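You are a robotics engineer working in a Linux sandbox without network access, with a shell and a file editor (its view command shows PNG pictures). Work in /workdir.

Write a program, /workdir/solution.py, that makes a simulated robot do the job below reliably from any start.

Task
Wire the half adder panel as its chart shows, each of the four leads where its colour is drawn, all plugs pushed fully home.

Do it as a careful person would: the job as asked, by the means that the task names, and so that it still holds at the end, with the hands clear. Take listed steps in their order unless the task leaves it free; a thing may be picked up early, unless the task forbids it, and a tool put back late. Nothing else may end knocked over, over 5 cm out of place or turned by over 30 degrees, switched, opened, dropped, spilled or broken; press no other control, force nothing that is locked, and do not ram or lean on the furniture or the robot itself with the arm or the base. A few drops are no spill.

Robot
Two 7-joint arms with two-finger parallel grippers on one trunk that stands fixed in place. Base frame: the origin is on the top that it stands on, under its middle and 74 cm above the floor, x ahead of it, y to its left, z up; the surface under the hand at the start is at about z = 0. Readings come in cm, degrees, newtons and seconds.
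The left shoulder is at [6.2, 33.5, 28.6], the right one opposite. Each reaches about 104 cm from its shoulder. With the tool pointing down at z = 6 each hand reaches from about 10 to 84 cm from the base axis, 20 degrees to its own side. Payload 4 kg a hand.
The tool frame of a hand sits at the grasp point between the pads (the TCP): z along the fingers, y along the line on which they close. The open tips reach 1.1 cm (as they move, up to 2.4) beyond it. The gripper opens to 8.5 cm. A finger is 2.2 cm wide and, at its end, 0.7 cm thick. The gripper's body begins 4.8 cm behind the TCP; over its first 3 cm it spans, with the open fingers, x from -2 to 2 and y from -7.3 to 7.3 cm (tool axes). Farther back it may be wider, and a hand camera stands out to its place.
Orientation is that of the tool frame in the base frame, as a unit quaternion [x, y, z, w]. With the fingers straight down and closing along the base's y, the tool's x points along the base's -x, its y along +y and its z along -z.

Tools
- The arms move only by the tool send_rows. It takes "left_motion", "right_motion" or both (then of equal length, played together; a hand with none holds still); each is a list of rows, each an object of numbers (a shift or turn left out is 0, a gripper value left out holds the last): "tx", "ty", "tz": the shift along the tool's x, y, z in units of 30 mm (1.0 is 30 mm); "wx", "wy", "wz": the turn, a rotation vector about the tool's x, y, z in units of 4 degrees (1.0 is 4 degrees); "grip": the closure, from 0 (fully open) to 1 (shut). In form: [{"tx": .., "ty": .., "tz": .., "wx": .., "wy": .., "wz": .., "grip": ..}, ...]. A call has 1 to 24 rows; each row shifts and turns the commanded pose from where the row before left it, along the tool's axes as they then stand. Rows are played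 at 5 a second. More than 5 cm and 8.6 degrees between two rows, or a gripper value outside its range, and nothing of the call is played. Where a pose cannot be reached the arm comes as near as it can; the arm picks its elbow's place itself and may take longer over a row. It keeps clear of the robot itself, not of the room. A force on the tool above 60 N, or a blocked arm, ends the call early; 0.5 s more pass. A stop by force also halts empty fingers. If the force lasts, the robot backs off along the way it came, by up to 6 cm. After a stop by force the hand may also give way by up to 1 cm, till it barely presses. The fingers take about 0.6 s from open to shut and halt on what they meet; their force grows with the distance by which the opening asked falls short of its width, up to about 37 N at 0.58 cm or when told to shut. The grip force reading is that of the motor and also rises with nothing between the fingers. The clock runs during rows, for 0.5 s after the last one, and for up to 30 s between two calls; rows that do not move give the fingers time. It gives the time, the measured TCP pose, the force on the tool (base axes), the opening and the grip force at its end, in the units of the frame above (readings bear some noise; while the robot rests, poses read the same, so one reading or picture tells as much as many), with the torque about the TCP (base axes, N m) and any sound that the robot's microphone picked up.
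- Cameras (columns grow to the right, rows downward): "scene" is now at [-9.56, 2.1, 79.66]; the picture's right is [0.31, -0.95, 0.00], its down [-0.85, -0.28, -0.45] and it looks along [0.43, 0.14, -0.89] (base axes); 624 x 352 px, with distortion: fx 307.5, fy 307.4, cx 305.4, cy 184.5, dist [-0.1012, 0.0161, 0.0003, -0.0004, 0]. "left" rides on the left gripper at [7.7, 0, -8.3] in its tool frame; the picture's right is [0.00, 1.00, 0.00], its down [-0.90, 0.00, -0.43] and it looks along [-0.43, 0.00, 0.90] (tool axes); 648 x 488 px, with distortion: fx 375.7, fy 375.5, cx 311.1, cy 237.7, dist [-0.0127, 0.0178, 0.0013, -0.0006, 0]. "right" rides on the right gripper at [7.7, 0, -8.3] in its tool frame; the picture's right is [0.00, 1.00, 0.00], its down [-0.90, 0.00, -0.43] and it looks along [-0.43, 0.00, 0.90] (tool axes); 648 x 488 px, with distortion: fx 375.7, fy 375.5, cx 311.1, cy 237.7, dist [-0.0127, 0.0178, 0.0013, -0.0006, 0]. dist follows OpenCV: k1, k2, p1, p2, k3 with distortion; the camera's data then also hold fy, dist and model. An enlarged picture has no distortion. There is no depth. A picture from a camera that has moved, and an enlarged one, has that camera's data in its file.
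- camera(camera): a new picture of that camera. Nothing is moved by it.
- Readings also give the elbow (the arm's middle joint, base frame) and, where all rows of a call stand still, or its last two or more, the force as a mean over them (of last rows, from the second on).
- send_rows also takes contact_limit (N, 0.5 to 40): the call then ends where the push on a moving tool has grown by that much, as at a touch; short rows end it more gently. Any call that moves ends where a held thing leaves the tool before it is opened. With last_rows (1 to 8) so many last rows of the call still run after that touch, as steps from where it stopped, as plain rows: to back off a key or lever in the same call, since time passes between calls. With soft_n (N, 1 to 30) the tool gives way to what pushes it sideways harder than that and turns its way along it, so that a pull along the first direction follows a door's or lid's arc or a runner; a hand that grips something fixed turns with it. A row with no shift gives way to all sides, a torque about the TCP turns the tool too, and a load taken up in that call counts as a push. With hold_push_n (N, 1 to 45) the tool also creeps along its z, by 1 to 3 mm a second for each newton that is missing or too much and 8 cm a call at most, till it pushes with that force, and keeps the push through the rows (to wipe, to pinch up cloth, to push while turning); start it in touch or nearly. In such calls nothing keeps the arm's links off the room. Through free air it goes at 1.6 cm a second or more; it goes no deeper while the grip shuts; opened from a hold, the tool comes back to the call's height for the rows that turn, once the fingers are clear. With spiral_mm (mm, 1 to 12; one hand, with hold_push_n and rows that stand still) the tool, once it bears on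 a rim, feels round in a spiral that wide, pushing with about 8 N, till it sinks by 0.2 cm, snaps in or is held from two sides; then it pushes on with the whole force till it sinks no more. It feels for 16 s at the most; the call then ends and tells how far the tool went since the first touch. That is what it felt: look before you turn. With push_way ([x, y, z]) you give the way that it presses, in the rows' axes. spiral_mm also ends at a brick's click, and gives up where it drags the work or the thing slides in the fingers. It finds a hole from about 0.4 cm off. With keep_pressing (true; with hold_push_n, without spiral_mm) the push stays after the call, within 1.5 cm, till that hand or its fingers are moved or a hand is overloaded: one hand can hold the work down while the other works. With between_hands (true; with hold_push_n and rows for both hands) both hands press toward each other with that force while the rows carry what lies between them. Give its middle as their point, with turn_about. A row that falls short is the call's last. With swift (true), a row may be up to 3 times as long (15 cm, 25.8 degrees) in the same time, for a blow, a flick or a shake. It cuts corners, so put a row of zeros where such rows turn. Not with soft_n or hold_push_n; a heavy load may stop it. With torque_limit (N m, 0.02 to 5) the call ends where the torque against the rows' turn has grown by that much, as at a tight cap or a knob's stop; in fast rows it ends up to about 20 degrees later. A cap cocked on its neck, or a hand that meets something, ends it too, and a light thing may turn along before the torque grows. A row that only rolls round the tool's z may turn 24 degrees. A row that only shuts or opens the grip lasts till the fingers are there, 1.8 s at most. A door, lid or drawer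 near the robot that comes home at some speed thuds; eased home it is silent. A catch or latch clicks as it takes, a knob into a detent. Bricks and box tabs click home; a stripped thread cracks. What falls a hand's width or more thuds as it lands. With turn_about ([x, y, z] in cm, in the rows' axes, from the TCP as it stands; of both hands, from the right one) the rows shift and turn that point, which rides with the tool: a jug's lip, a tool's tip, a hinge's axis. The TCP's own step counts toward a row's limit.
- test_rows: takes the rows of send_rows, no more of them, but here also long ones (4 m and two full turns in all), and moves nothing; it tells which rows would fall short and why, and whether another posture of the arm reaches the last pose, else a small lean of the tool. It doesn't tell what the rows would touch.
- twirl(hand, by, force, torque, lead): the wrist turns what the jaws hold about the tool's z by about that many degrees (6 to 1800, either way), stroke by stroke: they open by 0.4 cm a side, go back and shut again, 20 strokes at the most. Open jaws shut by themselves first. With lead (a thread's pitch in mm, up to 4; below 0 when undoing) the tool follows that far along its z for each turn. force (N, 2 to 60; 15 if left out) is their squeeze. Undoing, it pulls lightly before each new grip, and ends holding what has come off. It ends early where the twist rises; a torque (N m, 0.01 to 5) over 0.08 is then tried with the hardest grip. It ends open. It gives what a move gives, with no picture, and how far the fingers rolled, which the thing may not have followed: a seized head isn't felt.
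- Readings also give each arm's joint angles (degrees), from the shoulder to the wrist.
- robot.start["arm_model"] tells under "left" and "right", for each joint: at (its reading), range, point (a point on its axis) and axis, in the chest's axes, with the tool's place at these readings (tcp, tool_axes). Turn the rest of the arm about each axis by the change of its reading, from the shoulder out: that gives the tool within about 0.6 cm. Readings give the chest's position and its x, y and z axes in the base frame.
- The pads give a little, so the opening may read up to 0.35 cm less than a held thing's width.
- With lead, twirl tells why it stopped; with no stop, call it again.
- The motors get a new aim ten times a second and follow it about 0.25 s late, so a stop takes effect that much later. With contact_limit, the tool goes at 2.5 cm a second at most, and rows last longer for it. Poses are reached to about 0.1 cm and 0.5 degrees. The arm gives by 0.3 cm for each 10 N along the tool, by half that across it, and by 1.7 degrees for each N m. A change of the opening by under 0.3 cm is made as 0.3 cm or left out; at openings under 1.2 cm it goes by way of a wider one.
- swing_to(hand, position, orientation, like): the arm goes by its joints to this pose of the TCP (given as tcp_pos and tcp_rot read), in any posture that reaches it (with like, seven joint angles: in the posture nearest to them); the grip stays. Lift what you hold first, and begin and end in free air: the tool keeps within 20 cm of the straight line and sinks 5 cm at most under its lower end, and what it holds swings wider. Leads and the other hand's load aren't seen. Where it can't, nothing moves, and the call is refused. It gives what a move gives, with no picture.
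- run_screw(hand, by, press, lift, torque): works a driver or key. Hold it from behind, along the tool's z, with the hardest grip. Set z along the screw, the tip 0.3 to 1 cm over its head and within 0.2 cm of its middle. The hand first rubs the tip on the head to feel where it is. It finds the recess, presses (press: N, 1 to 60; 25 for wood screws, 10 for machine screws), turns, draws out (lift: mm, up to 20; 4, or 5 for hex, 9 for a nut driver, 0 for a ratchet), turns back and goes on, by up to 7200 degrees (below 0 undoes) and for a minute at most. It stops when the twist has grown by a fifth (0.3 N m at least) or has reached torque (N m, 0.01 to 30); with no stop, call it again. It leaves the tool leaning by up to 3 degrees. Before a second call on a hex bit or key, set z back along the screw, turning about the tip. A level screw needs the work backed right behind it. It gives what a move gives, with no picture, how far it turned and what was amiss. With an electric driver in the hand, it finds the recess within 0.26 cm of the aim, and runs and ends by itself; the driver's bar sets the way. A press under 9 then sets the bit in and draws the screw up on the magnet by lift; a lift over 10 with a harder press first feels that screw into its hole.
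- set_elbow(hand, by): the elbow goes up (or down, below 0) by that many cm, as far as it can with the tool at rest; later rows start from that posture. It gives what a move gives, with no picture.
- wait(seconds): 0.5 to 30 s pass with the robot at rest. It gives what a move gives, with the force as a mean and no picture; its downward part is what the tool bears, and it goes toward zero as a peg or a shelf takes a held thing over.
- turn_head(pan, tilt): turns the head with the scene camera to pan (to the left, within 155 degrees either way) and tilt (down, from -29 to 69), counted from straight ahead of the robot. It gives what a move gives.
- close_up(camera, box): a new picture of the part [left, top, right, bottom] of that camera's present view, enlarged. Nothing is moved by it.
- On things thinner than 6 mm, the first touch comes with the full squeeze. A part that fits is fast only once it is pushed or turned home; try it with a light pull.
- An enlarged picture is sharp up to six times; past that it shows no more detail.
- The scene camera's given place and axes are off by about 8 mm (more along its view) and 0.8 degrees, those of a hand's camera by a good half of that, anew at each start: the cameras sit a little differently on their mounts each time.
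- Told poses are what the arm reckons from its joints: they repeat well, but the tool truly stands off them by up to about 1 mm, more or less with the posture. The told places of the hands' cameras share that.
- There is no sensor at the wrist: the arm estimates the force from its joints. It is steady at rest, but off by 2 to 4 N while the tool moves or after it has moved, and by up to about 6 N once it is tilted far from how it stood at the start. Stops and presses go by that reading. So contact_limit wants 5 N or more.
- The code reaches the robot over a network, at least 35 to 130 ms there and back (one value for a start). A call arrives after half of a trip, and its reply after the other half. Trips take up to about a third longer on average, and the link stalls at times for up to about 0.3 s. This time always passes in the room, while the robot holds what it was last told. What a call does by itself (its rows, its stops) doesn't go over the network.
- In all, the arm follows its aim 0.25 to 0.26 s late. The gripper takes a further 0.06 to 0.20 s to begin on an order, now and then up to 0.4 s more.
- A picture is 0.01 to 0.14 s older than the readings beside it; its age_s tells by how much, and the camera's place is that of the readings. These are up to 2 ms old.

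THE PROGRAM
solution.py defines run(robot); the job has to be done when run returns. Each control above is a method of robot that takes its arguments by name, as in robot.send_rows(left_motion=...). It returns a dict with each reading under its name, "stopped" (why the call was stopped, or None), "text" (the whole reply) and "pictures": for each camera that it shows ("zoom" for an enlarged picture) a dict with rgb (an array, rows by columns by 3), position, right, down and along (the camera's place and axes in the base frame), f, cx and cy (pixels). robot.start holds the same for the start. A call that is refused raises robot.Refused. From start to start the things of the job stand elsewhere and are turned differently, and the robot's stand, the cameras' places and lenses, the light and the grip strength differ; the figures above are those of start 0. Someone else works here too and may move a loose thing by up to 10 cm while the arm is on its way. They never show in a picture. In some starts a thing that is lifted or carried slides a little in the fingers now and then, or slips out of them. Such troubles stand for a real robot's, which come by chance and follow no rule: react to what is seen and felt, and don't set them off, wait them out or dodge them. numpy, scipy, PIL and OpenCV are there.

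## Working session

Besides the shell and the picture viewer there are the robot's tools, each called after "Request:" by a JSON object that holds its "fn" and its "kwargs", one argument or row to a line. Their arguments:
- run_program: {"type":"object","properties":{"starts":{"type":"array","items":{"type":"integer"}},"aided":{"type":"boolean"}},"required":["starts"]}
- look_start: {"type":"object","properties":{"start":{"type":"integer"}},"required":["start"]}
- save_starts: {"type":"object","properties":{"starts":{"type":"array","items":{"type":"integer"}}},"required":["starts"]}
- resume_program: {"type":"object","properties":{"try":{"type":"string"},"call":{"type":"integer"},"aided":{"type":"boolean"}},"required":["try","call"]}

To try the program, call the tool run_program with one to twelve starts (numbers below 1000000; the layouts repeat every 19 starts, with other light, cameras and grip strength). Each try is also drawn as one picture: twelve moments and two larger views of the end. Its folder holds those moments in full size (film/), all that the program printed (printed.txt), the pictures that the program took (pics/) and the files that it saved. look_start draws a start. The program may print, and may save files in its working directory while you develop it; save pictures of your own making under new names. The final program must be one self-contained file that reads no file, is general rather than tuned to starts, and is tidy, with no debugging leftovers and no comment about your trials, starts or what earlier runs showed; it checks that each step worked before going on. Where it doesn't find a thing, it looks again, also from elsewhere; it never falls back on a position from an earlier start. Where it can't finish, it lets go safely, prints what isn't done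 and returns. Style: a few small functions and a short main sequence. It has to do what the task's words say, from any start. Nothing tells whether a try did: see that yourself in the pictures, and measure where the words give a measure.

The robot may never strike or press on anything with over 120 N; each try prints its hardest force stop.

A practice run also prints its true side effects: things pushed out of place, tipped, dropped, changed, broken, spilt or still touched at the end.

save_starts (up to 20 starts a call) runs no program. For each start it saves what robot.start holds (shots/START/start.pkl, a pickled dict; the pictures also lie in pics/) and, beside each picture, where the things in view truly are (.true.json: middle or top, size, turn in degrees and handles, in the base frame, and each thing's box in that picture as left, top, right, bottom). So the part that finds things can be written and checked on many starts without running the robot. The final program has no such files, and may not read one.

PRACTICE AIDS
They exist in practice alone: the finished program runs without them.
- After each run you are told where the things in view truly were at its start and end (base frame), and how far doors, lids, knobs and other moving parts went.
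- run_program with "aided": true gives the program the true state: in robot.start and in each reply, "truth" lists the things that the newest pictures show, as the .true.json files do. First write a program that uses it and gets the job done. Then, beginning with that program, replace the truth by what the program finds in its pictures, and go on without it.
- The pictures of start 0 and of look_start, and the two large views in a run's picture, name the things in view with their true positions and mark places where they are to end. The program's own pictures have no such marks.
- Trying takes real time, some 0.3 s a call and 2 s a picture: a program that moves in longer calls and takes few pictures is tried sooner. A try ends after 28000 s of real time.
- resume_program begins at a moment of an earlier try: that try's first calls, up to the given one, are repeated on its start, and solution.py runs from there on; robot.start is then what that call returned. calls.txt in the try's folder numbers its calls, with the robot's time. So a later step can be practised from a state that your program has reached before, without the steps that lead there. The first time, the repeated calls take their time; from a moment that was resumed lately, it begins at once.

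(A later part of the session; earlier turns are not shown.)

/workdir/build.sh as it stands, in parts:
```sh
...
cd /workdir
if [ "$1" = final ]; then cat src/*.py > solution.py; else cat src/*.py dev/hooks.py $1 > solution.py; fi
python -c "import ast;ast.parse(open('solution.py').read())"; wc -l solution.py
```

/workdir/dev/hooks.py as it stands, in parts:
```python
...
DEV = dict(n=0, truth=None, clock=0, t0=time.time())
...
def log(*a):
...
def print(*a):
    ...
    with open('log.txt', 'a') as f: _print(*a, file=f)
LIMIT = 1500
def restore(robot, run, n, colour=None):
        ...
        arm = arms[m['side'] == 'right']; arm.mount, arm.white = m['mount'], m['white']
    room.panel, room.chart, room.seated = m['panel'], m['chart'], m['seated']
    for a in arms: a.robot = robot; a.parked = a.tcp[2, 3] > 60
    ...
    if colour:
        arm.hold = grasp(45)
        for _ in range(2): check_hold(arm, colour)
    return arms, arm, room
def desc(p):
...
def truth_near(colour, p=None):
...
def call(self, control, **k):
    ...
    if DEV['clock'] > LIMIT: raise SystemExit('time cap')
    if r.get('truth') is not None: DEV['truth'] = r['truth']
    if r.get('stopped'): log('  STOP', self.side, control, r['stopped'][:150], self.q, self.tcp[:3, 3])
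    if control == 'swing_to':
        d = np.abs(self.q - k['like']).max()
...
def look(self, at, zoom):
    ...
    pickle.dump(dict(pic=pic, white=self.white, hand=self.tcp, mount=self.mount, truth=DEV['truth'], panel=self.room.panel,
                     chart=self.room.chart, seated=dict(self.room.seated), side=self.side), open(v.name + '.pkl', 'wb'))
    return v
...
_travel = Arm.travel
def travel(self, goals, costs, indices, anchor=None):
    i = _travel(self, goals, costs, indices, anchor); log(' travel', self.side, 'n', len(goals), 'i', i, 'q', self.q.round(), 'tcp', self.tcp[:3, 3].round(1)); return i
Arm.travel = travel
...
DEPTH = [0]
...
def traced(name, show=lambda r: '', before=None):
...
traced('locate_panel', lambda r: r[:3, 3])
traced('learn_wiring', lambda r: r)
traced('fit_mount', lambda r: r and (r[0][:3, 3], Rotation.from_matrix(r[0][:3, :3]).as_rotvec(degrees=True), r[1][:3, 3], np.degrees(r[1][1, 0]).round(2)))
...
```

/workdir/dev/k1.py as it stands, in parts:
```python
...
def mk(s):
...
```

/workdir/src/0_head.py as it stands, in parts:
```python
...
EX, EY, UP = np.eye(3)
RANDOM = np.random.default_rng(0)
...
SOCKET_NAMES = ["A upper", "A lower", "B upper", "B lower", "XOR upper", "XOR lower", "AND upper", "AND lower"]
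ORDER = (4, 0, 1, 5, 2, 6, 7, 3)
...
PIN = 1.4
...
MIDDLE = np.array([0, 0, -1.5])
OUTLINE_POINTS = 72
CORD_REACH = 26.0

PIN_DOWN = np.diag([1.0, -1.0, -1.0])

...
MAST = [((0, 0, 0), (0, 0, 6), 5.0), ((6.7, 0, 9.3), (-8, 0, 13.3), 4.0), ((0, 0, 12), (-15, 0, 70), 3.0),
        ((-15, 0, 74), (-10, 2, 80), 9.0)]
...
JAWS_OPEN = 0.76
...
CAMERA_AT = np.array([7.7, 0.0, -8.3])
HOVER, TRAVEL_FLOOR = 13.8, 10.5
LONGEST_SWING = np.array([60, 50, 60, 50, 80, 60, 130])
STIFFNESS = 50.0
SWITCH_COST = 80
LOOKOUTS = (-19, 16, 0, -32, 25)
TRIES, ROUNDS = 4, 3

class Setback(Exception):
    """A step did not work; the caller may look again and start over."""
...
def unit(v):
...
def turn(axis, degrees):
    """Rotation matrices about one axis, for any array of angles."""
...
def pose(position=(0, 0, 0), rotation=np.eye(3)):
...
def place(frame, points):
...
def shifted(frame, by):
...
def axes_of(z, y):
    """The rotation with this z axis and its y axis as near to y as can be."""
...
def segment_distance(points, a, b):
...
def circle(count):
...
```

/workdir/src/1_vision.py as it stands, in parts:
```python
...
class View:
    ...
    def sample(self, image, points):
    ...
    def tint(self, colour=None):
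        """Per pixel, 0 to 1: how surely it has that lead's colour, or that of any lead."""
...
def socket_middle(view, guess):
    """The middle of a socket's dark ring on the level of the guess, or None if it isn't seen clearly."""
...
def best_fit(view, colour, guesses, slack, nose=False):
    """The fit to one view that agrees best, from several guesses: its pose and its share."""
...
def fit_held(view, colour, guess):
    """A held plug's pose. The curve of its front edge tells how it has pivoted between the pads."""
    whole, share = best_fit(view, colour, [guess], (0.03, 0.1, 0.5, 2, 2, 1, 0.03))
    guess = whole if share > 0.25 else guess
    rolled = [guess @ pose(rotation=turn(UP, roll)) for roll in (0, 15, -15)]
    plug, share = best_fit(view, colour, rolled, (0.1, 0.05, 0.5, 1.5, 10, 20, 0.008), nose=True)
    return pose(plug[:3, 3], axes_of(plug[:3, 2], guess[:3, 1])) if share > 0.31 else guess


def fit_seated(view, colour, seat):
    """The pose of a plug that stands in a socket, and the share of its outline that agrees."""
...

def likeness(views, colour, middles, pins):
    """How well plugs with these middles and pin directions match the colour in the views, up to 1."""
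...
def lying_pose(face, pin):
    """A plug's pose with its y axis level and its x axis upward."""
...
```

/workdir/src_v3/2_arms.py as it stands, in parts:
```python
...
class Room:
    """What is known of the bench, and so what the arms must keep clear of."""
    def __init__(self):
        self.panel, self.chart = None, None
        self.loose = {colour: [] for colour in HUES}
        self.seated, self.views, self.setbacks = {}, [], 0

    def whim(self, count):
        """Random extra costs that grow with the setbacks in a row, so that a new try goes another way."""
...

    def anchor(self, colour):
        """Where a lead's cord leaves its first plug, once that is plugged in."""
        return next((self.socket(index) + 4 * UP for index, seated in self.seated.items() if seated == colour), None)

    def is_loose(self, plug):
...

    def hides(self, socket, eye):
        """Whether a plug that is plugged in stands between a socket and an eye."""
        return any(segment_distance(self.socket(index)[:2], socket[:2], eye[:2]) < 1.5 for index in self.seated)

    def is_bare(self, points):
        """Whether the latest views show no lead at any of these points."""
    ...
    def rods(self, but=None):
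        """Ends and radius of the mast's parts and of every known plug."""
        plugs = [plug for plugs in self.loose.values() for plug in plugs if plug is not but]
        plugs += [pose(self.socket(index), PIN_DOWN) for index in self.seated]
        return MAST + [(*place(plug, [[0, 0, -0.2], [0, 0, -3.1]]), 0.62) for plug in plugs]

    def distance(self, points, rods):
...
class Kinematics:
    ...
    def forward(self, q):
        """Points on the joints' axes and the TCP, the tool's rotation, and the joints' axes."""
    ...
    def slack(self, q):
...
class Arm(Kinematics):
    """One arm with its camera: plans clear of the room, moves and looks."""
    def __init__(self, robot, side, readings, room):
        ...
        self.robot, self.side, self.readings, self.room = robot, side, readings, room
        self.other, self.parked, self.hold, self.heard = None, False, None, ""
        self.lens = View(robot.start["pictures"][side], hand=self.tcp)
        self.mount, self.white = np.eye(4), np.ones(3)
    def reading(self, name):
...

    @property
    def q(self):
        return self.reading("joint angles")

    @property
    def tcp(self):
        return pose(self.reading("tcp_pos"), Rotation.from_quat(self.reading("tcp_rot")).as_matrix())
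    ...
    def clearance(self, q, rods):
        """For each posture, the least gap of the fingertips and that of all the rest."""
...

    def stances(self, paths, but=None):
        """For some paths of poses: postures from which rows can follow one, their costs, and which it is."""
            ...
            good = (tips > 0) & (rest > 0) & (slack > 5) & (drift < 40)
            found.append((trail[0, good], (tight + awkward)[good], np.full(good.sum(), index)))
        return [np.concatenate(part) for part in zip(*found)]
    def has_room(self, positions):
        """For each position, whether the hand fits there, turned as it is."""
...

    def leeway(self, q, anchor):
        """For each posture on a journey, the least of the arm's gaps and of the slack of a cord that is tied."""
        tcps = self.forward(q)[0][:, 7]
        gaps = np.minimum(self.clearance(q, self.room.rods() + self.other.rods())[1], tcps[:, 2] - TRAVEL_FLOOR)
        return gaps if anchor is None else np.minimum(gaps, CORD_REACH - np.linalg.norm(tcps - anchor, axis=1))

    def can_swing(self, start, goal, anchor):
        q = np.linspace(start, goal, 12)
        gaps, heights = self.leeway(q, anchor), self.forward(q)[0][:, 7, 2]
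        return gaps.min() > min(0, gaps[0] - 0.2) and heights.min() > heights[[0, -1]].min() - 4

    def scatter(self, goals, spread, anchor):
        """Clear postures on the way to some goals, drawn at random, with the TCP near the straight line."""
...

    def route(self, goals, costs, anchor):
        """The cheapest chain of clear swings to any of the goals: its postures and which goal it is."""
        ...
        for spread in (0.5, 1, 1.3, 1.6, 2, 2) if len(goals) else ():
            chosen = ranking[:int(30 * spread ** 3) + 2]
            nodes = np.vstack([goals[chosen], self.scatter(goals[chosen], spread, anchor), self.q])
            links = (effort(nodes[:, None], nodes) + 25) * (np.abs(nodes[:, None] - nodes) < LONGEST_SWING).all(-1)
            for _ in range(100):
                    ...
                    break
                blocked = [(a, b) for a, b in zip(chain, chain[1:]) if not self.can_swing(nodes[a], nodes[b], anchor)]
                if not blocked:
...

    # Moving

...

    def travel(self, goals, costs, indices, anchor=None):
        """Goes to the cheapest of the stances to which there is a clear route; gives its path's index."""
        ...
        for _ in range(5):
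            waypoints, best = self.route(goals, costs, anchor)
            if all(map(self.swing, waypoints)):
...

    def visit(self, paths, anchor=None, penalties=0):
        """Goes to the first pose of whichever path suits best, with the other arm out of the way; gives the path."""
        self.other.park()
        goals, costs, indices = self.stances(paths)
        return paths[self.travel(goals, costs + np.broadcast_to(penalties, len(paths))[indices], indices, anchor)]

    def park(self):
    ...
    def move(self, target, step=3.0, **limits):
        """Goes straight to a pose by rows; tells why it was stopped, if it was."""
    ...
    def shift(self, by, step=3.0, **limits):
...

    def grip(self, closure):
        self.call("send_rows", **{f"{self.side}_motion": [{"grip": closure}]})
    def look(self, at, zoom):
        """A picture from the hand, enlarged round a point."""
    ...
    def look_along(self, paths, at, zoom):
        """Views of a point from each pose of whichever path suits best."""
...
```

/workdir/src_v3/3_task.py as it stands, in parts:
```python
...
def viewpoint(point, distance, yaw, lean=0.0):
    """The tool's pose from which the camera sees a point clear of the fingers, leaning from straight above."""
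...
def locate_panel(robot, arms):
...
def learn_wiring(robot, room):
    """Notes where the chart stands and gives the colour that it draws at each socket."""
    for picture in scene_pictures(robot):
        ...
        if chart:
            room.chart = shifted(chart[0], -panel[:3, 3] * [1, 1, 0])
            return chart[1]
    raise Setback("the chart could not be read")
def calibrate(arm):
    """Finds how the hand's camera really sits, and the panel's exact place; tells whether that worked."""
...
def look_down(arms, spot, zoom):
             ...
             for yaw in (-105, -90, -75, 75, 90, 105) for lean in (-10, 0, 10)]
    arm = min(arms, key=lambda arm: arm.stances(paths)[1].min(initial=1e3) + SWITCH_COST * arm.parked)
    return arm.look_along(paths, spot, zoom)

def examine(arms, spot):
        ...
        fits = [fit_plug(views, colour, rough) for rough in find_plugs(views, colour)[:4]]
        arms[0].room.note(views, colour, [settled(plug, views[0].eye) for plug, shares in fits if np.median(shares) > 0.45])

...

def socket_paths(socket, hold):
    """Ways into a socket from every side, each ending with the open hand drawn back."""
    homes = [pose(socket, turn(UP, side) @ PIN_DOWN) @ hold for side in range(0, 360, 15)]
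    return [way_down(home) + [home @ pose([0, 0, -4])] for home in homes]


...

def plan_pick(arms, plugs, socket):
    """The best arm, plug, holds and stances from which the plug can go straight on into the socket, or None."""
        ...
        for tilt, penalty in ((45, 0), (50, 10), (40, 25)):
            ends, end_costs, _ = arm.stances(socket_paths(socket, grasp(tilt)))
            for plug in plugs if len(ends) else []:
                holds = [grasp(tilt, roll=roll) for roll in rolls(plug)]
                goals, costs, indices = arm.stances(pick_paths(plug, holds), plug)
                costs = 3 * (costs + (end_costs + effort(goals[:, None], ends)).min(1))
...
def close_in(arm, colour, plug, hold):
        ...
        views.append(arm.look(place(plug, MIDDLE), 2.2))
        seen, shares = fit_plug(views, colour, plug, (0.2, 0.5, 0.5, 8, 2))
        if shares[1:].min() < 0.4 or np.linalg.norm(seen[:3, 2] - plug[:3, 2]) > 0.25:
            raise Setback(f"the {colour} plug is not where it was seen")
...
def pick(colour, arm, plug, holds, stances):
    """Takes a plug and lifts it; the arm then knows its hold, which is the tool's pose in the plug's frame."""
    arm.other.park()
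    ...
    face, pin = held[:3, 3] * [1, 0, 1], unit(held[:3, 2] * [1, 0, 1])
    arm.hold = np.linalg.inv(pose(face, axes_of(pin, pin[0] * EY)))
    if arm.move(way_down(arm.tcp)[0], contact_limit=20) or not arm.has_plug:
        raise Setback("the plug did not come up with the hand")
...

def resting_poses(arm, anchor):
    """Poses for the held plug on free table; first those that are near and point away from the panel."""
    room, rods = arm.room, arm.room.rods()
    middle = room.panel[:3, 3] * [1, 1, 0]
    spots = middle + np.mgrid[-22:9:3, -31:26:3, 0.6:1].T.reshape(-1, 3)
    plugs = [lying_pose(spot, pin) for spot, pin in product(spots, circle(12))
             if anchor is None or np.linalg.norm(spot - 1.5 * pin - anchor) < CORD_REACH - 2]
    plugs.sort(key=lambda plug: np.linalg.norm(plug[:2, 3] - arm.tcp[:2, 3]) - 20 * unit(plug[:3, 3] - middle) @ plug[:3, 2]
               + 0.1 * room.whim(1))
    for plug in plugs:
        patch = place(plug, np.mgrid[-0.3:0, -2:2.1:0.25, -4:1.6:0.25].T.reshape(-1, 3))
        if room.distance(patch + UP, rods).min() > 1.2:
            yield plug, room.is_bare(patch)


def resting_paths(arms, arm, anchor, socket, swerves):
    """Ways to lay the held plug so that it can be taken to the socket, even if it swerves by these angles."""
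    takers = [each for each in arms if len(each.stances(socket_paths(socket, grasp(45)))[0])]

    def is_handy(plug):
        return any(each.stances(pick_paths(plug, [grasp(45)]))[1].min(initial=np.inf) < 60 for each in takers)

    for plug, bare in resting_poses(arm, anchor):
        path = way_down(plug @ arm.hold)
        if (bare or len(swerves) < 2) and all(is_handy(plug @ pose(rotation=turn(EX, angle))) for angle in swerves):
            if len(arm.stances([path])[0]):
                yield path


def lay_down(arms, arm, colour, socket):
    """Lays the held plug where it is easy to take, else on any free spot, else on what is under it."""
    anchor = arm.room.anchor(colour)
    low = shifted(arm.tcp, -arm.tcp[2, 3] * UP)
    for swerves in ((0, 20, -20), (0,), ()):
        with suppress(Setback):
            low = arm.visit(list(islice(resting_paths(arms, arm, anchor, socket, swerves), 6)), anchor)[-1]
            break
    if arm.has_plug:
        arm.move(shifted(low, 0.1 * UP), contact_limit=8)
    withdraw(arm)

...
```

```bash
cd /workdir && python - <<'E'
def sub(s,a,b):
    assert s.count(a)==1,(s.count(a),a); return s.replace(a,b)
p='src/0_head.py'; s=open(p).read()
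s=sub(s,"HOVER, TRAVEL_FLOOR = 13.8, 10.5","HOVER, HOIST, TRAVEL_FLOOR = 13.8, 39.0, 10.5")
s=sub(s,"STIFFNESS = 50.0\n","GIVE = 0.015  # cm per newton across the tool; twice that along it\n")
s=sub(s,"TRIES, ROUNDS = 4, 3","TRIES, ROUNDS = 4, 5")
s=sub(s,"CORD_REACH = 26.0\n","CORD_REACH = 26.0\nSEATED_RISE = 0.12\n")
open(p,'w').write(s)
p='src/1_vision.py'; s=open(p).read()
s=sub(s,"(0.03, 0.1, 0.5, 2, 2, 1, 0.03))","(0.03, 0.1, 0.5, 0.7, 2, 1, 0.03))")
s=sub(s,"(0.1, 0.05, 0.5, 1.5, 10, 20, 0.008)","(0.1, 0.07, 0.5, 0.7, 10, 20, 0.008)")
a=s.index('def fit_seated'); b=s.index('def likeness')
s=s[:a]+'''def rise_of(view, colour, socket):
    """How far a plug stands out of its socket, or NaN if it isn't seen there."""
    facing = axes_of(-UP, np.cross(socket - view.eye, UP))
    guesses = [pose(socket + rise * UP, facing) for rise in (0, 0.3, 0.6)]
    plug, share = best_fit(view, colour, guesses, (0.02, 0.1, 0.5, 1.5, 1, 1, 0.03))
    return plug[2, 3] - socket[2] if share > 0.35 else np.nan


'''+s[b:]
open(p,'w').write(s)

p='src/2_arms.py'; s=open(p).read()
s=sub(s,"self.panel, self.chart = None, None\n","self.panel, self.chart, self.wiring = None, None, None\n")
s=sub(s,"self.seated, self.views, self.setbacks = {}, [], 0","self.seated, self.views, self.setbacks = set(), [], 0")
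s=sub(s,'''    def anchor(self, colour):
        """Where a lead's cord leaves its first plug, once that is plugged in."""
        return next((self.socket(index) + 4 * UP for index, seated in self.seated.items() if seated == colour), None)
''','''    def partner(self, index):
        """The socket at the other end of the same lead."""
        return next(other for other in ORDER if other != index and self.wiring[other] == self.wiring[index])

    def anchor(self, colour):
        """Where a lead's cord leaves its first plug, once that is plugged in."""
        return next((self.socket(index) + 4 * UP for index in self.seated if self.wiring[index] == colour), None)
''')
s=sub(s,'''    def hides(self, socket, eye):
        """Whether a plug that is plugged in stands between a socket and an eye."""
        return any(segment_distance(self.socket(index)[:2], socket[:2], eye[:2]) < 1.5 for index in self.seated)
''','''    def crowding(self, socket, hand):
        """A cost for the plugs that are plugged in under a hand at a socket, and so in its camera's way."""
        eye = place(hand, CAMERA_AT)
        return sum(250 / (1 + (segment_distance(other[:2], socket[:2], eye[:2]) / 1.5) ** 3)
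                   for other in map(self.socket, self.seated) if np.linalg.norm(other - socket) > 1)
''')
s=sub(s,'''        """Ends and radius of the mast's parts and of every known plug."""
        plugs = [plug for plugs in self.loose.values() for plug in plugs if plug is not but]
        plugs += [pose(self.socket(index), PIN_DOWN) for index in self.seated]
        return MAST + [(*place(plug, [[0, 0, -0.2], [0, 0, -3.1]]), 0.62) for plug in plugs]
''','''        """Ends and radius of the mast's parts and of every known plug but the one at a point."""
        plugs = sum(self.loose.values(), []) + [pose(self.socket(index), PIN_DOWN) for index in self.seated]
        return MAST + [(*place(plug, [[0, 0, -0.2], [0, 0, -3.1]]), 0.62) for plug in plugs
                       if but is None or np.linalg.norm(plug[:3, 3] - but) > 0.3]
''')
s=sub(s,'''        self.other, self.parked, self.hold, self.heard = None, False, None, ""
''','''        self.other, self.parked, self.heard, self.unloaded = None, False, "", np.zeros(3)
        self.lead, self.hold = None, None  # The held plug's colour, and the tool's pose in that plug's frame.
''')
s=sub(s,'''    @property
    def has_plug(self):''','''    @property
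    def tip(self):
        return place(self.plug, PIN * UP)

    @property
    def has_plug(self):''')
a=s.index('    def leeway'); b=s.index('    # Moving')
t=s[a:b]
t=sub(t,'''    def leeway(self, q, anchor):
        """For each posture on a journey, the least of the arm's gaps and of the slack of a cord that is tied."""
        tcps = self.forward(q)[0][:, 7]
        gaps = np.minimum(self.clearance(q, self.room.rods() + self.other.rods())[1], tcps[:, 2] - TRAVEL_FLOOR)
        return gaps if anchor is None else np.minimum(gaps, CORD_REACH - np.linalg.norm(tcps - anchor, axis=1))
''','''    def tether(self, goals, drag):
        """The far end of the held lead, and how far from it the hand may go; a loose end may be dragged a bit."""
        anchor = self.room.anchor(self.lead)
        if anchor is not None:
            return anchor, CORD_REACH
        for plug in self.room.loose.get(self.lead, []):
            ends = self.forward(np.vstack([goals, self.q]))[0][:, 7]
            return plug[:3, 3], np.linalg.norm(ends - plug[:3, 3], axis=1).max(initial=CORD_REACH) + drag
        return np.zeros(3), np.inf

    def leeway(self, q, tether):
        """For each posture on a journey, the least of the arm's gaps and of the cord's slack."""
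        tcps = self.forward(q)[0][:, 7]
        gaps = self.clearance(q, self.room.rods() + self.other.rods())[1]
        return np.min([gaps, tcps[:, 2] - TRAVEL_FLOOR, tether[1] - np.linalg.norm(tcps - tether[0], axis=1)], 0)
''')
t=sub(t,"def route(self, goals, costs, anchor):","def route(self, goals, costs):")
t=sub(t,"            chosen = ranking[:int(30 * spread ** 3) + 2]\n","            chosen = ranking[:int(30 * spread ** 3) + 2]\n            tether = self.tether(goals[chosen], spread ** 4)\n")
t=t.replace("goal, anchor)","goal, tether)").replace("self.leeway(q, anchor)","self.leeway(q, tether)").replace("spread, anchor)","spread, tether)").replace("nodes[b], anchor)","nodes[b], tether)")
s=s[:a]+t+s[b:]
s=sub(s,"def travel(self, goals, costs, indices, anchor=None):","def travel(self, goals, costs, indices):")
s=sub(s,"self.route(goals, costs, anchor)","self.route(goals, costs)")
s=sub(s,'''    def stances(self, paths, but=None):''','''    def stances(self, paths, but=None, penalties=None):''')
s=sub(s,'''            found.append((trail[0, good], (tight + awkward)[good], np.full(good.sum(), index)))''',
'''            costs = tight + awkward + (penalties[index] if penalties else 0)
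            found.append((trail[0, good], costs[good], np.full(good.sum(), index)))''')
s=sub(s,'''    def visit(self, paths, anchor=None, penalties=0):
        """Goes to the first pose of whichever path suits best, with the other arm out of the way; gives the path."""
        self.other.park()
        goals, costs, indices = self.stances(paths)
        return paths[self.travel(goals, costs + np.broadcast_to(penalties, len(paths))[indices], indices, anchor)]
''','''    def visit(self, paths, *terms):
        """Goes to the first pose of whichever path suits best, with the other arm out of the way; gives the path."""
        self.other.park()
        return paths[self.travel(*self.stances(paths, *terms))]
''')
s=sub(s,'''    def grip(self, closure):''','''    def aim(self, point, **limits):
        """Takes the held pin's tip to a point."""
        return self.shift(point - self.tip, **limits)

    def bear(self, force):
        """Presses down, or eases off, till the held plug bears that force and none from the side."""
        for _ in range(16):
            missing, along = force * UP + self.unloaded - self.reading("contact_force"), self.tcp[:3, 2]
            if abs(missing[2]) < 2.5 and np.linalg.norm(missing[:2]) < 4:
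                break
            step = -GIVE * (missing + along * (along @ missing))
            self.shift(step / max(1, np.linalg.norm(step) / 0.3), 0.15)

    def grip(self, closure):''')
s+='''

def handiest(arms, paths, *terms):
    """The arm that is best placed for any of some paths."""
    return min(arms, key=lambda arm: arm.stances(paths, *terms)[1].min(initial=1e4) + SWITCH_COST * arm.parked)
'''
open(p,'w').write(s)

p='src/3_task.py'; s=open(p).read()
s=sub(s,'''    """Notes where the chart stands and gives the colour that it draws at each socket."""''','''    """Notes where the chart stands and the colour that it draws at each socket."""''')
s=sub(s,'''            room.chart = shifted(chart[0], -panel[:3, 3] * [1, 1, 0])
            return chart[1]''','''            room.chart, room.wiring = shifted(chart[0], -panel[:3, 3] * [1, 1, 0]), chart[1]
            return''')
s=sub(s,'''    arm = min(arms, key=lambda arm: arm.stances(paths)[1].min(initial=1e3) + SWITCH_COST * arm.parked)
    return arm.look_along(paths, spot, zoom)''','''    return handiest(arms, paths).look_along(paths, spot, zoom)''')
s=sub(s,"np.median(shares) > 0.45","np.median(shares) > 0.4")
s=sub(s,'''def socket_paths(socket, hold):
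    """Ways into a socket from every side, each ending with the open hand drawn back."""
    homes = [pose(socket, turn(UP, side) @ PIN_DOWN) @ hold for side in range(0, 360, 15)]
    return [way_down(home) + [home @ pose([0, 0, -4])] for home in homes]
''','''def socket_ways(room, index, hold):
    """Paths into a socket from every side that end with the hand drawn back, the socket, and each path's cost."""
    socket = room.socket(index)
    homes = [pose(socket, turn(UP, side) @ PIN_DOWN) @ hold for side in range(0, 360, 15)]
    paths = [way_down(home) + [home @ pose([0, 0, -4])] for home in homes]
    return paths, socket, [room.crowding(socket, home) for home in homes]
''')
s=sub(s,"def plan_pick(arms, plugs, socket):","def plan_pick(arms, plugs, index):")
s=sub(s,"arm.stances(socket_paths(socket, grasp(tilt)))","arm.stances(*socket_ways(arm.room, index, grasp(tilt)))")
s=s.replace("arm.stances(pick_paths(plug, holds), plug)","arm.stances(pick_paths(plug, holds), plug[:3, 3])")
s=sub(s,"(0.2, 0.5, 0.5, 8, 2))","(0.2, 0.5, 0.5, 8, 2, 1, 0.03))")
s=sub(s,"shares[1:].min() < 0.4","shares[1:].min() < 0.3")
s=sub(s,'''    """Takes a plug and lifts it; the arm then knows its hold, which is the tool's pose in the plug's frame."""''','''    """Takes a loose plug and lifts it."""''')
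s=sub(s,'''    arm.hold = np.linalg.inv(pose(face, axes_of(pin, pin[0] * EY)))
''','''    arm.lead, arm.hold = colour, np.linalg.inv(pose(face, axes_of(pin, pin[0] * EY)))
''')
a=s.index('def resting_poses')
s=s[:a]+'''def resting_poses(arm, anchor):
    """Poses for a plug on free table; first those that are near the hand and point away from the panel."""
    room, rods = arm.room, arm.room.rods()
    middle = room.panel[:3, 3] * [1, 1, 0]
    spots = middle + np.mgrid[-22:9:3, -31:26:3, 0.6:1].T.reshape(-1, 3)
    plugs = [lying_pose(spot, pin) for spot, pin in product(spots, circle(12))
             if anchor is None or np.linalg.norm(spot - 1.5 * pin - anchor) < CORD_REACH - 2]
    plugs.sort(key=lambda plug: np.linalg.norm(plug[:2, 3] - arm.tcp[:2, 3]) - 20 * unit(plug[:3, 3] - middle) @ plug[:3, 2]
               + 0.1 * room.whim(1))
    for plug in plugs:
        patch = place(plug, np.mgrid[-0.3:0, -2:2.1:0.25, -4:1.6:0.25].T.reshape(-1, 3))
        if room.distance(patch + UP, rods).min() > 1.2:
            yield plug, room.is_bare(patch)


def handy_poses(arms, arm, anchor, index, swerves):
    """Resting poses from which a plug can be taken to a socket, even if it swerves by these angles."""
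    takers = [each for each in arms if len(each.stances(*socket_ways(arm.room, index, grasp(45)))[0])]

    def is_handy(plug):
        return any(each.stances(pick_paths(plug, [grasp(45)]))[1].min(initial=np.inf) < 60 for each in takers)

    for plug, bare in resting_poses(arm, anchor):
        if (bare or len(swerves) < 2) and all(is_handy(plug @ pose(rotation=turn(EX, angle))) for angle in swerves):
            yield plug


def lay_down(arms, arm, index):
    """Lays the held plug where it is easy to take, else on any free spot, else on what is under it."""
    low = shifted(arm.tcp, -arm.tcp[2, 3] * UP)
    for swerves in ((0, 20, -20), (0,), ()):
        paths = (way_down(plug @ arm.hold) for plug in handy_poses(arms, arm, arm.room.anchor(arm.lead), index, swerves))
        with suppress(Setback):
            low = arm.visit(list(islice((path for path in paths if len(arm.stances([path])[0])), 6)))[-1]
            break
    if arm.has_plug:
        arm.move(shifted(low, 0.1 * UP), contact_limit=8)
    withdraw(arm)


def hoist(arms, arm, index):
    """Lifts the held plug till the lead's other one hangs over a handy spot, to lie there as the hand sinks."""
    room, socket = arm.room, arm.room.socket(index)
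    turns = [path[0][:3, :3] for path in socket_ways(room, index, arm.hold)[0]]
    room.loose[arm.lead] = []
    for swerves in ((0, 25, -25), (0,), ()):
        for plug in handy_poses(arms, arm, socket, room.partner(index), swerves):
            if unit(plug[:2, 3] - socket[:2]) @ plug[:2, 2] > 0.9:
                arm.visit([[pose(plug[:3, 3] + HOIST * UP, rotation)] for rotation in turns])
                room.loose[arm.lead] = [plug]
                return


def withdraw(arm):
    """Lets go and draws the hand back and up."""
    arm.lead = None
    arm.grip(JAWS_OPEN)
    if arm.tcp[2, 3] < HOVER - 2:
        arm.move(arm.tcp @ pose([0, 0, -4]), contact_limit=12)
        arm.shift((HOVER + 1 - arm.tcp[2, 3]) * UP)


def fetch(arms, index):
    """Takes a loose plug so that it can go into the socket, first getting it to lie handier if need be; gives the arm."""
    room = arms[0].room
    colour, partner = room.wiring[index], room.partner(index)
    for _ in range(4):
        plugs = search(arms, colour)
        if plan := plan_pick(arms, plugs, index):
            pick(colour, *plan)
            return plan[0]
        if plan := plan_rescue(arms, plugs):
            pick(colour, *plan)
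            lay_down(arms, plan[0], index)
        elif partner in room.seated:
            arm = take_seated(arms, partner)
            draw_out(arm)
            hoist(arms, arm, partner)
            insert(arm, partner)
    raise Setback(f"no {colour} plug lies so that it can be plugged in")


# ---------------------------------------------------------------- plugging in

def check_hold(arm):
    """Looks how the plug sits between the fingers now; gives the view."""
    if not arm.has_plug:
        raise Setback("the plug has slipped from the fingers")
    view = arm.look(place(arm.plug, 0.6 * UP), 3.2)
    arm.hold = np.linalg.inv(fit_held(view, arm.lead, arm.plug)) @ arm.tcp
    return view


def sight_socket(views, guess):
    """The point nearest to the lines of sight to a socket, drawn gently toward the guess."""
    weights = np.diag([0.02, 0.02, 0.3])
    pulls = weights @ guess
    for view in views:
        middle = socket_middle(view, guess)
        if middle is not None:
            ray = unit(middle - view.eye)
            across = np.eye(3) - np.outer(ray, ray)
            weights, pulls = weights + across, pulls + across @ middle
    return np.linalg.solve(weights, pulls)


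def bring_over(arm, index):
    """Carries the held plug to just over a socket, about upright; gives the socket's place as seen from there."""
    for _ in range(2):
        arm.visit(*socket_ways(arm.room, index, arm.hold))
        check_hold(arm)
        if -arm.plug[2, 2] > np.cos(np.radians(9)):
            break
    socket = arm.room.socket(index)
    views = [arm.look(socket, 3)]
    arm.aim(socket + 2.2 * UP, contact_limit=12)
    return sight_socket(views + [arm.look(socket, 3)], socket)


def cords_near(arm, socket):
    """Points, from a socket's middle, at which views from two heights both show a cord; ends with the pin low."""
    around = (np.arange(0.1, 2, 0.1)[:, None, None] * circle(48)).reshape(-1, 3)
    for height in (2.2, 0.4):
        arm.aim(socket + height * UP, contact_limit=12)
        view = arm.look(socket, 3) if height > 1 else check_hold(arm)
        points = socket + around + 0.17 * UP
        # The socket's shiny middle mirrors the plugs nearby.
        behind = around + (points - view.eye) * [1, 1, 0] * 0.17 / (view.eye[2] - socket[2])
        around = around[(view.sample(view.tint(), points) > 0.5) & (np.linalg.norm(behind, axis=1) > 0.42)]
    return around


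def sweep(arm, socket, cord):
    """Pushes a cord away from a socket with the pin, lowered on the barest side."""
    ways, at = circle(16), arm.tcp[:3, 3] + socket + 0.1 * UP - arm.tip
    fits = np.cumprod([arm.has_room(at + reach * ways) for reach in (-1.1, 1.2, 1.8, 2.4, 3.0)], 0).sum(0)
    gaps = np.linalg.norm(cord + 1.1 * ways[:, None], axis=-1).min(1)
    best = np.argmax(np.minimum(gaps, 0.9) + 0.15 * fits + 0.3 * RANDOM.random(len(ways)) + 9 * (fits > 1))
    if fits[best] > 1:
        for height, reach in ((0.8, 0), (0.8, -1.1), (0.08, -1.1), (0.08, 0.6 * fits[best]), (1.0, 0.6 * fits[best])):
            arm.aim(socket + height * UP + reach * ways[best], contact_limit=8)


def clear_socket(arm, socket, radius):
    """Sweeps away cords that lie this near to the socket, where the plug would come to stand on them."""
    for sweeps_left in (2, 1, 0):
        cord = cords_near(arm, socket)
        if np.sum(np.linalg.norm(cord, axis=1) < radius) < 4 or not sweeps_left:
            return
        sweep(arm, socket, cord)


def enter(arm, socket):
    """Feels for the hole along the camera's line of sight, where the tip's place is least sure; tells if it went in."""
    ahead = unit(arm.plug[:3, 0] * [1, 1, 0])
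    for offset in (0, 0, 0.17, -0.17, 0.34, -0.34):
        for height in (0.3, 0.2):
            arm.aim(socket + height * UP + offset * ahead, contact_limit=12)
        arm.unloaded = arm.reading("contact_force")
        arm.shift(-0.85 * UP, 0.07, contact_limit=11)
        if arm.tip[2] < socket[2] - 0.24:
            arm.shift((arm.tip - place(arm.plug, MIDDLE)) * [1, 1, 0])
            return True
        arm.shift(0.6 * UP)
        check_hold(arm)
    return False


def grip_standing(arm, face):
    """Closes the open fingers on a plug that stands in a socket; tells whether they hold it."""
    arm.hold = grasp(np.degrees(np.arcsin(-arm.tcp[2, 2])))
    arm.move(pose(face, axes_of(-UP, arm.tcp[:3, 1])) @ arm.hold, contact_limit=12)
    arm.unloaded = arm.reading("contact_force")
    arm.grip(1.0)
    return arm.has_plug


def push_home(arm, index, socket):
    """Pushes the held plug into the socket it stands in and leaves it; false, still holding it, if it stays high."""
    arm.heard, rise = "", PIN
    for force in (26, 30, 34):
        arm.bear(force)
        arm.bear(0)
        felt = 0 if "snap" in arm.heard else arm.plug[2, 3] - socket[2]
        arm.grip(JAWS_OPEN)
        before, rise = rise, np.nan_to_num(rise_of(arm.look(socket + 1.5 * UP, 2.2), arm.lead, socket), nan=felt)
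        # A plug that can't be gripped again is left to the last inspection.
        if rise < SEATED_RISE or not grip_standing(arm, socket + rise * UP):
            arm.room.seated.add(index)
            withdraw(arm)
            return True
        if before - rise < 0.05:
            break
    return False


def draw_out(arm):
    arm.shift(1.8 * UP, 0.3)
    arm.shift((HOVER - arm.tcp[2, 3]) * UP, contact_limit=20)


def insert(arm, index):
    """Plugs the held plug in; where it won't go home, draws it and comes again, from another side if there is one."""
    for radius in (0.7, 1.1, 1.6):
        socket = bring_over(arm, index)
        clear_socket(arm, socket, radius)
        if enter(arm, socket) and push_home(arm, index, socket):
            return
        draw_out(arm)
        arm.room.setbacks += 1
    raise Setback("the plug does not go home")


def take_seated(arms, index):
    """Grips the plug that stands in a socket; gives the arm."""
    room = arms[0].room
    ways = socket_ways(room, index, grasp(45))
    arm = handiest(arms, *ways)
    arm.move(arm.visit(*ways)[-1], contact_limit=12)
    if not grip_standing(arm, room.socket(index)):
        if arm.reading("gripper_width") < 1:
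            room.seated.remove(index)
        raise Setback("the fingers did not close on a plug in the socket")
    room.seated.remove(index)
    arm.lead = room.wiring[index]
    return arm


def plug_in(arms, index):
    """Gets a plug home in a socket: the one that stands there already, or else a loose one."""
    room = arms[0].room
    if index in room.seated:
        arm = take_seated(arms, index)
        if push_home(arm, index, room.socket(index)):
            return
        draw_out(arm)
    else:
        arm = fetch(arms, index)
        other_end = room.loose[arm.lead]
        if other_end and room.anchor(arm.lead) is None and not plan_pick(arms, other_end, room.partner(index)):
            hoist(arms, arm, index)
    insert(arm, index)


def recover(arms, index):
    """After a setback: lays down what a hand still holds and takes the hands up."""
    for arm in arms:
        with suppress(Setback):
            if arm.lead and arm.has_plug:
                if arm.tcp[2, 3] < HOVER - 2:
                    draw_out(arm)
                lay_down(arms, arm, index)
            elif not arm.parked:
                withdraw(arm)


def wire(arms, index):
    """Plugs one socket, and starts over in another way after a setback."""
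    room = arms[0].room
    for room.setbacks in range(TRIES):
        try:
            plug_in(arms, index)
            break
        except Setback as setback:
            print(f"{SOCKET_NAMES[index]}: {setback}")
            recover(arms, index)
    room.setbacks = 0


def inspect(arms):
    """Looks along the panel from its side; gives the sockets whose plugs are not seen to be home."""
    room = arms[0].room
    middle = room.panel[:3, 3] + 1.5 * UP
    paths = [[viewpoint(middle, 28, yaw + swerve, lean) for swerve in (-16, 0, 16)]
             for yaw in (-105, -90, -75, 75, 90, 105) for lean in (-48, -40, 40)]
    rises = np.ma.masked_invalid([[rise_of(view, room.wiring[index], room.socket(index)) for index in ORDER]
                                  for view in handiest(arms, paths).look_along(paths, middle, 2.4)])
    # What all plugs share in one view is the camera's error.
    rises = np.ma.median(rises - np.ma.median(rises, 1).clip(-0.2, 0.2)[:, None], 0).filled(PIN)
    return [index for index, rise in zip(ORDER, rises) if rise > SEATED_RISE or index not in room.seated]


# ---------------------------------------------------------------- the job

def get_ready(robot, arms):
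    """Finds the panel and reads the chart; gives the arms that can work at the panel."""
    room = arms[0].room
    room.panel = locate_panel(robot, arms)
    for arm in arms:
        arm.grip(JAWS_OPEN)
        arm.park()
    learn_wiring(robot, room)
    workers = [arm for arm in arms if calibrate(arm)]
    if not workers:
        raise Setback("neither hand's camera could make out the sockets")
    return workers


def run(robot):
    readings, room, undone = dict(robot.start), Room(), ORDER
    arms = [Arm(robot, side, readings, room) for side in ("left", "right")]
    arms[0].other, arms[1].other = arms[1], arms[0]
    try:
        workers = get_ready(robot, arms)
        for _ in range(ROUNDS):
            for index in undone:
                wire(workers, index)
            undone = inspect(workers)
            if not undone:
                break
        for arm in arms:
            arm.park()
    except Setback as setback:
        print(f"Stopped: {setback}")
    print(f"Not seen to be home: {', '.join(SOCKET_NAMES[i] for i in undone)}" if undone else "All eight plugs are home.")
'''
open(p,'w').write(s)

p='dev/hooks.py'; s=open(p).read()
s=sub(s,"LIMIT = 1500","LIMIT = 1700")
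s=sub(s,"room.panel, room.chart, room.seated = m['panel'], m['chart'], m['seated']","room.panel, room.chart, room.seated = m['panel'], m['chart'], set(m['seated']); room.wiring = 'red yellow blue green red blue yellow green'.split()")
s=sub(s,"""        arm.hold = grasp(45)
        for _ in range(2): check_hold(arm, colour)""","""        arm.lead, arm.hold = colour, grasp(45)
        for _ in range(2): check_hold(arm)""")
s=sub(s,"seated=dict(self.room.seated)","seated=set(self.room.seated)")
s=sub(s,"def travel(self, goals, costs, indices, anchor=None):","def travel(self, goals, costs, indices):")
s=sub(s,"_travel(self, goals, costs, indices, anchor)","_travel(self, goals, costs, indices)")
s=sub(s,"    if r.get('truth') is not None: DEV['truth'] = r['truth']\n","""    if r.get('truth') is not None: DEV['truth'] = r['truth']
    DEV['calls'] = DEV.get('calls', 0) + 1
""")
a=s.index("traced('learn_wiring'")
s=s[:a]+'''traced('learn_wiring', None)
traced('fit_mount', lambda r: r and (r[0][:3, 3], Rotation.from_matrix(r[0][:3, :3]).as_rotvec(degrees=True), r[1][:3, 3], np.degrees(r[1][1, 0]).round(2)))
traced('plug_in', None, lambda arms, i: (DEV.update(colour=arms[0].room.wiring[i]), f'======== {DEV["colour"]} {i} cpu {time.process_time():.0f}')[1])
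traced('plan_pick', lambda r: r and (r[0].side, desc(r[1])))
traced('plan_rescue', lambda r: r and (r[0].side, desc(r[1])))
traced('lay_down', None, lambda *a: '')
traced('take_seated', None, lambda arms, i: 'NOTE %d' % i)
traced('draw_out', None, lambda *a: 'NOTE')
traced('sweep', None, lambda arm, seat, cord: 'NOTE %.2f' % np.linalg.norm(cord, axis=1).min())
traced('sight_socket', lambda r: r)
_hoist = hoist
def hoist(arms, arm, index):
    log('hoist NOTE'); _hoist(arms, arm, index); log(' hoisted', [desc(p) for p in arm.room.loose[arm.lead]])
def quiet(f, *a):
    DEPTH[0] += 1
    try: return f(*a)
    finally: DEPTH[0] -= 1
_fit_held = fit_held
def fit_held(view, colour, guess):
    p = quiet(_fit_held, view, colour, guess); ih = np.linalg.inv(view.hand)
    log(' held', view.name, desc(p), 'pitch %.1f' % np.degrees(np.arcsin(p[:3, 2] @ unit((p[:3, 3] - view.eye) * [1, 1, 0]))), 'd', (np.linalg.inv(guess) @ p)[:3, 3], truth_near(colour, p))
    return p
def true_rise(colour, socket):
    T = [t for t in (DEV['truth'] or []) if t['name'] == colour + ' banana plug' and np.linalg.norm((t['centre'] - socket)[:2]) < 1]
    return T[0]['centre'][2] - 4.5 if T else np.nan
_rise_of = rise_of
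def rise_of(view, colour, socket):
    r = quiet(_rise_of, view, colour, socket)
    if DEV.get('rises') is not None: DEV['rises'].append((r, true_rise(colour, socket)))
    else: log('NOTE rise %.2f (%.1f)' % (r, true_rise(colour, socket)), view.name)
    return r
_inspect = inspect
def inspect(arms):
    log('inspect'); DEV['rises'] = []
    try: r = _inspect(arms)
    finally: R, DEV['rises'] = np.array(DEV['rises']), None
    log(' rises', 'v%03d' % DEV['n'], '\\n', R[:, 0].reshape(-1, 8), '\\n  true', R[-8:, 1]); log('NOTE undone', r, 'true', np.round(R[-8:, 1], 1))
    return r
_enter = enter
def enter(arm, socket):
    r = _enter(arm, socket); log(' entered', r, (arm.tip - socket), 'F', arm.reading('contact_force') - arm.unloaded); return r
_withdraw = withdraw
def withdraw(arm):
    if arm.lead is not None: log(' release', desc(arm.plug), 'F', arm.reading('contact_force'))
    _withdraw(arm); log(' withdrawn F', arm.reading('contact_force'))
_bear = Arm.bear
def bear(arm, force):
    n = DEV['calls']; _bear(arm, force); log(' bear', force, 'n', DEV['calls'] - n, 'F', arm.reading('contact_force') - arm.unloaded, 'tcp', arm.tcp[:3, 3]) if force else None
Arm.bear = bear
'''
open(p,'w').write(s)
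E
./build.sh && python -V && python -m pyflakes solution.py 2>&1 | head; cat dev/h3.py
```

```text
1464 solution.py
Python 3.13.15
python3.13: No module named pyflakes
import sys,types; sys.path.insert(0,'dev')
from lib import *
def setup(run,n):
    start=pickle.load(open('/workdir/shots/%s/start.pkl'%run.split('start')[1],'rb')); rd=dict(start); room=Room()
    fake=types.SimpleNamespace(start=start)
    arms=[Arm(fake,s,rd,room) for s in ('left','right')]; arms[0].other,arms[1].other=arms[1],arms[0]
    v=load(run,n); m=v.meta; room.panel,room.chart,room.seated=m['panel'],m['chart'],m['seated']
    rd['left_joint angles']=[-18,-15,-16,68,-5,71,149]; rd['right_joint angles']=[-21,-13,2,68,-19,74,140]
    for a in arms: a.parked=True
    return arms,room,rd,v
if __name__=='__main__':
    arms,room,rd,v=setup('012_start8',182)
    for q in ([-97,-38,-35,118,-22,96,141],[-34,-23,-20,118,-9,84,107]):
        q=np.array([q],float); P,T,A=arms[0].forward(q); print(P[0],A[0,3],arms[0].clearance(q,room.rods()))
    print(room.panel[:3,3])
```

```bash
cd /workdir && cat dev/k1.py | head -30
```

```text
import sys,types; sys.path.insert(0,'dev')
from lib import *
def mk(s):
    start=pickle.load(open('/workdir/shots/%d/start.pkl'%s,'rb')); rd=dict(start); room=Room()
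    fake=types.SimpleNamespace(start=start)
    arms=[Arm(fake,x,rd,room) for x in ('left','right')]; arms[0].other,arms[1].other=arms[1],arms[0]
    v=View(start['pictures']['scene']); p=find_panel(v)
    room.panel=p
    ch=None
    if p is not None:
        ch=read_chart(View(start['pictures']['scene'],white_of(v,p)),p)
        if ch: room.chart=shifted(ch[0],-p[:3,3]*[1,1,0])
    rd['left_joint angles']=[-18,-15,-16,68,-5,71,149]; rd['right_joint angles']=[-21,-13,2,68,-19,74,140]
    for a in arms: a.parked=True
    return arms,room,rd,ch
if __name__=='__main__':
  for s in range(19):
    arms,room,rd,ch=mk(s)
    if room.panel is None: print(s,'no panel'); continue
    out=[]
    t=time.time()
    for arm in arms:
        for lean in (15,-15,0):
            targets=[viewpoint(room.panel[:3,3],25,yaw,lean) for yaw in range(0,360,15)]
            paths=[[target@pose([0,side,0]) for side in (-6,6)] for target in targets]
            g,c,i=arm.stances(paths); out.append(len(set(i)))
    lk=[]
    middle=room.panel[:3,3]*[1,1,0]
    for y in LOOKOUTS:
        spot=middle+[-6,y,0]
```

```bash
cd /workdir && cat > dev/k14.py <<'E'
import sys; sys.path.insert(0,'dev')
from k1 import *
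for s in range(19):
    arms,room,rd,ch=mk(s)
    if room.panel is None: print(s,'no panel'); continue
    room.wiring='red yellow blue green red blue yellow green'.split()
    middle = room.panel[:3, 3] + 1.5 * UP
    K=[(yaw,lean) for yaw in (-105, -90, -75, 75, 90, 105) for lean in (-48, -40, 40)]
    paths = [[viewpoint(middle, 28, yaw + swerve, lean) for swerve in (-16, 0, 16)] for yaw,lean in K]
    out=[]
    for arm in arms:
        g,c,i=arm.stances(paths); out.append((len(set(i)),K[i[c.argmin()]] if len(i) else None,int(c.min(initial=999)),round(paths[i[c.argmin()]][0][2,3]) if len(i) else None))
    t=time.time(); a=arms[1]; H=[]
    for index in (4,1,5,7):
        socket=room.socket(index)
        for sw in ((0, 25, -25), (0,), ()):
            p=next((p for p in handy_poses(arms,a,socket,room.partner(index),sw) if unit(p[:2, 3] - socket[:2]) @ p[:2, 2] > 0.9),None)
            if p is not None: H.append((len(sw),(p[:2,3]-room.panel[:2,3]).round().astype(int).tolist())); break
    print(s,out,H,round(time.time()-t))
E
timeout 550 python dev/k14.py
```

```text
Traceback (most recent call last):
  File "/workdir/dev/k14.py", line 17, in <module>
    p=next((p for p in handy_poses(arms,a,socket,room.partner(index),sw) if unit(p[:2, 3] - socket[:2]) @ p[:2, 2] > 0.9),None)
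  File "/workdir/dev/k14.py", line 17, in <genexpr>
    p=next((p for p in handy_poses(arms,a,socket,room.partner(index),sw) if unit(p[:2, 3] - socket[:2]) @ p[:2, 2] > 0.9),None)
                       ~~~~~~~~~~~^^^^^^^^^^^^^^^^^^^^^^^^^^^^^^^^^^^^^^
  File "<string>", line 1025, in handy_poses
  File "<string>", line 1015, in resting_poses
  File "<string>", line 478, in is_bare
ValueError: zero-size array to reduction operation minimum which has no identity
```

```bash
cd /workdir && sed -i 's/^    room.wiring=/    room.is_bare=lambda p: True; room.wiring=/' dev/k14.py && timeout 550 python dev/k14.py
```

```text
0 [(8, (75, -40), 3, 23), (5, (105, -48), 0, 22)] [(3, [5, -22]), (3, [-19, -7]), (3, [5, -22]), (3, [2, -22])] 10
1 [(9, (75, -40), 3, 23), (6, (105, -48), 0, 22)] [(3, [2, -22]), (3, [-19, -4]), (3, [5, -22]), (3, [5, -22])] 9
2 [(12, (75, -40), 2, 23), (5, (105, -48), 1, 22)] [(3, [5, -25]), (3, [-19, -4]), (3, [5, -25]), (3, [5, -25])] 8
3 [(9, (75, -40), 3, 23), (5, (105, -48), 0, 22)] [(3, [2, -22]), (3, [-19, -4]), (3, [5, -22]), (3, [5, -22])] 11
4 [(9, (75, -40), 3, 23), (6, (105, -48), 0, 22)] [(3, [8, -22]), (3, [-19, -4]), (3, [8, -22]), (3, [8, -22])] 9
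5 [(10, (75, -40), 3, 23), (6, (105, -48), 0, 22)] [(3, [2, -22]), (3, [-19, -4]), (3, [2, -22]), (3, [2, -22])] 9
6 [(8, (75, -40), 3, 23), (5, (105, -48), 0, 22)] [(3, [8, -22]), (3, [-19, -7]), (3, [8, -22]), (3, [8, -22])] 10
7 [(9, (75, -40), 3, 23), (5, (105, -48), 0, 22)] [(3, [8, -22]), (3, [-19, -7]), (3, [8, -22]), (3, [8, -22])] 9
8 [(7, (75, -40), 3, 23), (5, (105, -40), 0, 23)] [(3, [2, -22]), (3, [5, 17]), (3, [2, -22]), (3, [2, -22])] 9
9 [(9, (75, -40), 3, 23), (5, (105, -48), 0, 22)] [(3, [5, -22]), (3, [-19, -7]), (3, [5, -22]), (3, [8, -22])] 10
10 [(9, (75, -40), 3, 23), (6, (105, -48), 0, 22)] [(3, [8, -22]), (3, [-19, -4]), (3, [8, -22]), (3, [8, -22])] 9
11 [(9, (75, -40), 3, 23), (5, (105, -48), 0, 22)] [(3, [5, -22]), (3, [-19, -4]), (3, [5, -22]), (3, [5, -22])] 8
12 [(9, (75, -40), 3, 23), (5, (105, -48), 0, 22)] [(3, [5, -22]), (3, [-19, -4]), (3, [5, -22]), (3, [5, -22])] 9
13 [(9, (75, -40), 3, 23), (5, (105, -48), 0, 22)] [(3, [2, -22]), (3, [-19, -7]), (3, [5, -22]), (3, [5, -22])] 9
14 [(10, (75, -40), 3, 23), (6, (105, -48), 0, 22)] [(3, [8, -22]), (3, [-19, -4]), (3, [8, -22]), (3, [8, -22])] 9
15 [(11, (75, -40), 2, 23), (4, (105, -48), 0, 22)] [(3, [5, -22]), (3, [-19, -4]), (3, [5, -22]), (3, [5, -22])] 7
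16 [(9, (75, -40), 3, 23), (5, (105, -48), 0, 22)] [(3, [2, -22]), (3, [-19, -7]), (3, [2, -22]), (3, [2, -22])] 11
17 [(10, (75, -40), 3, 23), (6, (105, -48), 0, 22)] [(3, [8, -22]), (3, [-19, -4]), (3, [8, -22]), (3, [8, -22])] 9
18 [(12, (-90, -40), 2, 23), (4, (105, -40), 2, 23)] [(3, [-4, 17]), (3, [-4, 17]), (3, [-19, -13]), (3, [-7, 17])] 67
```

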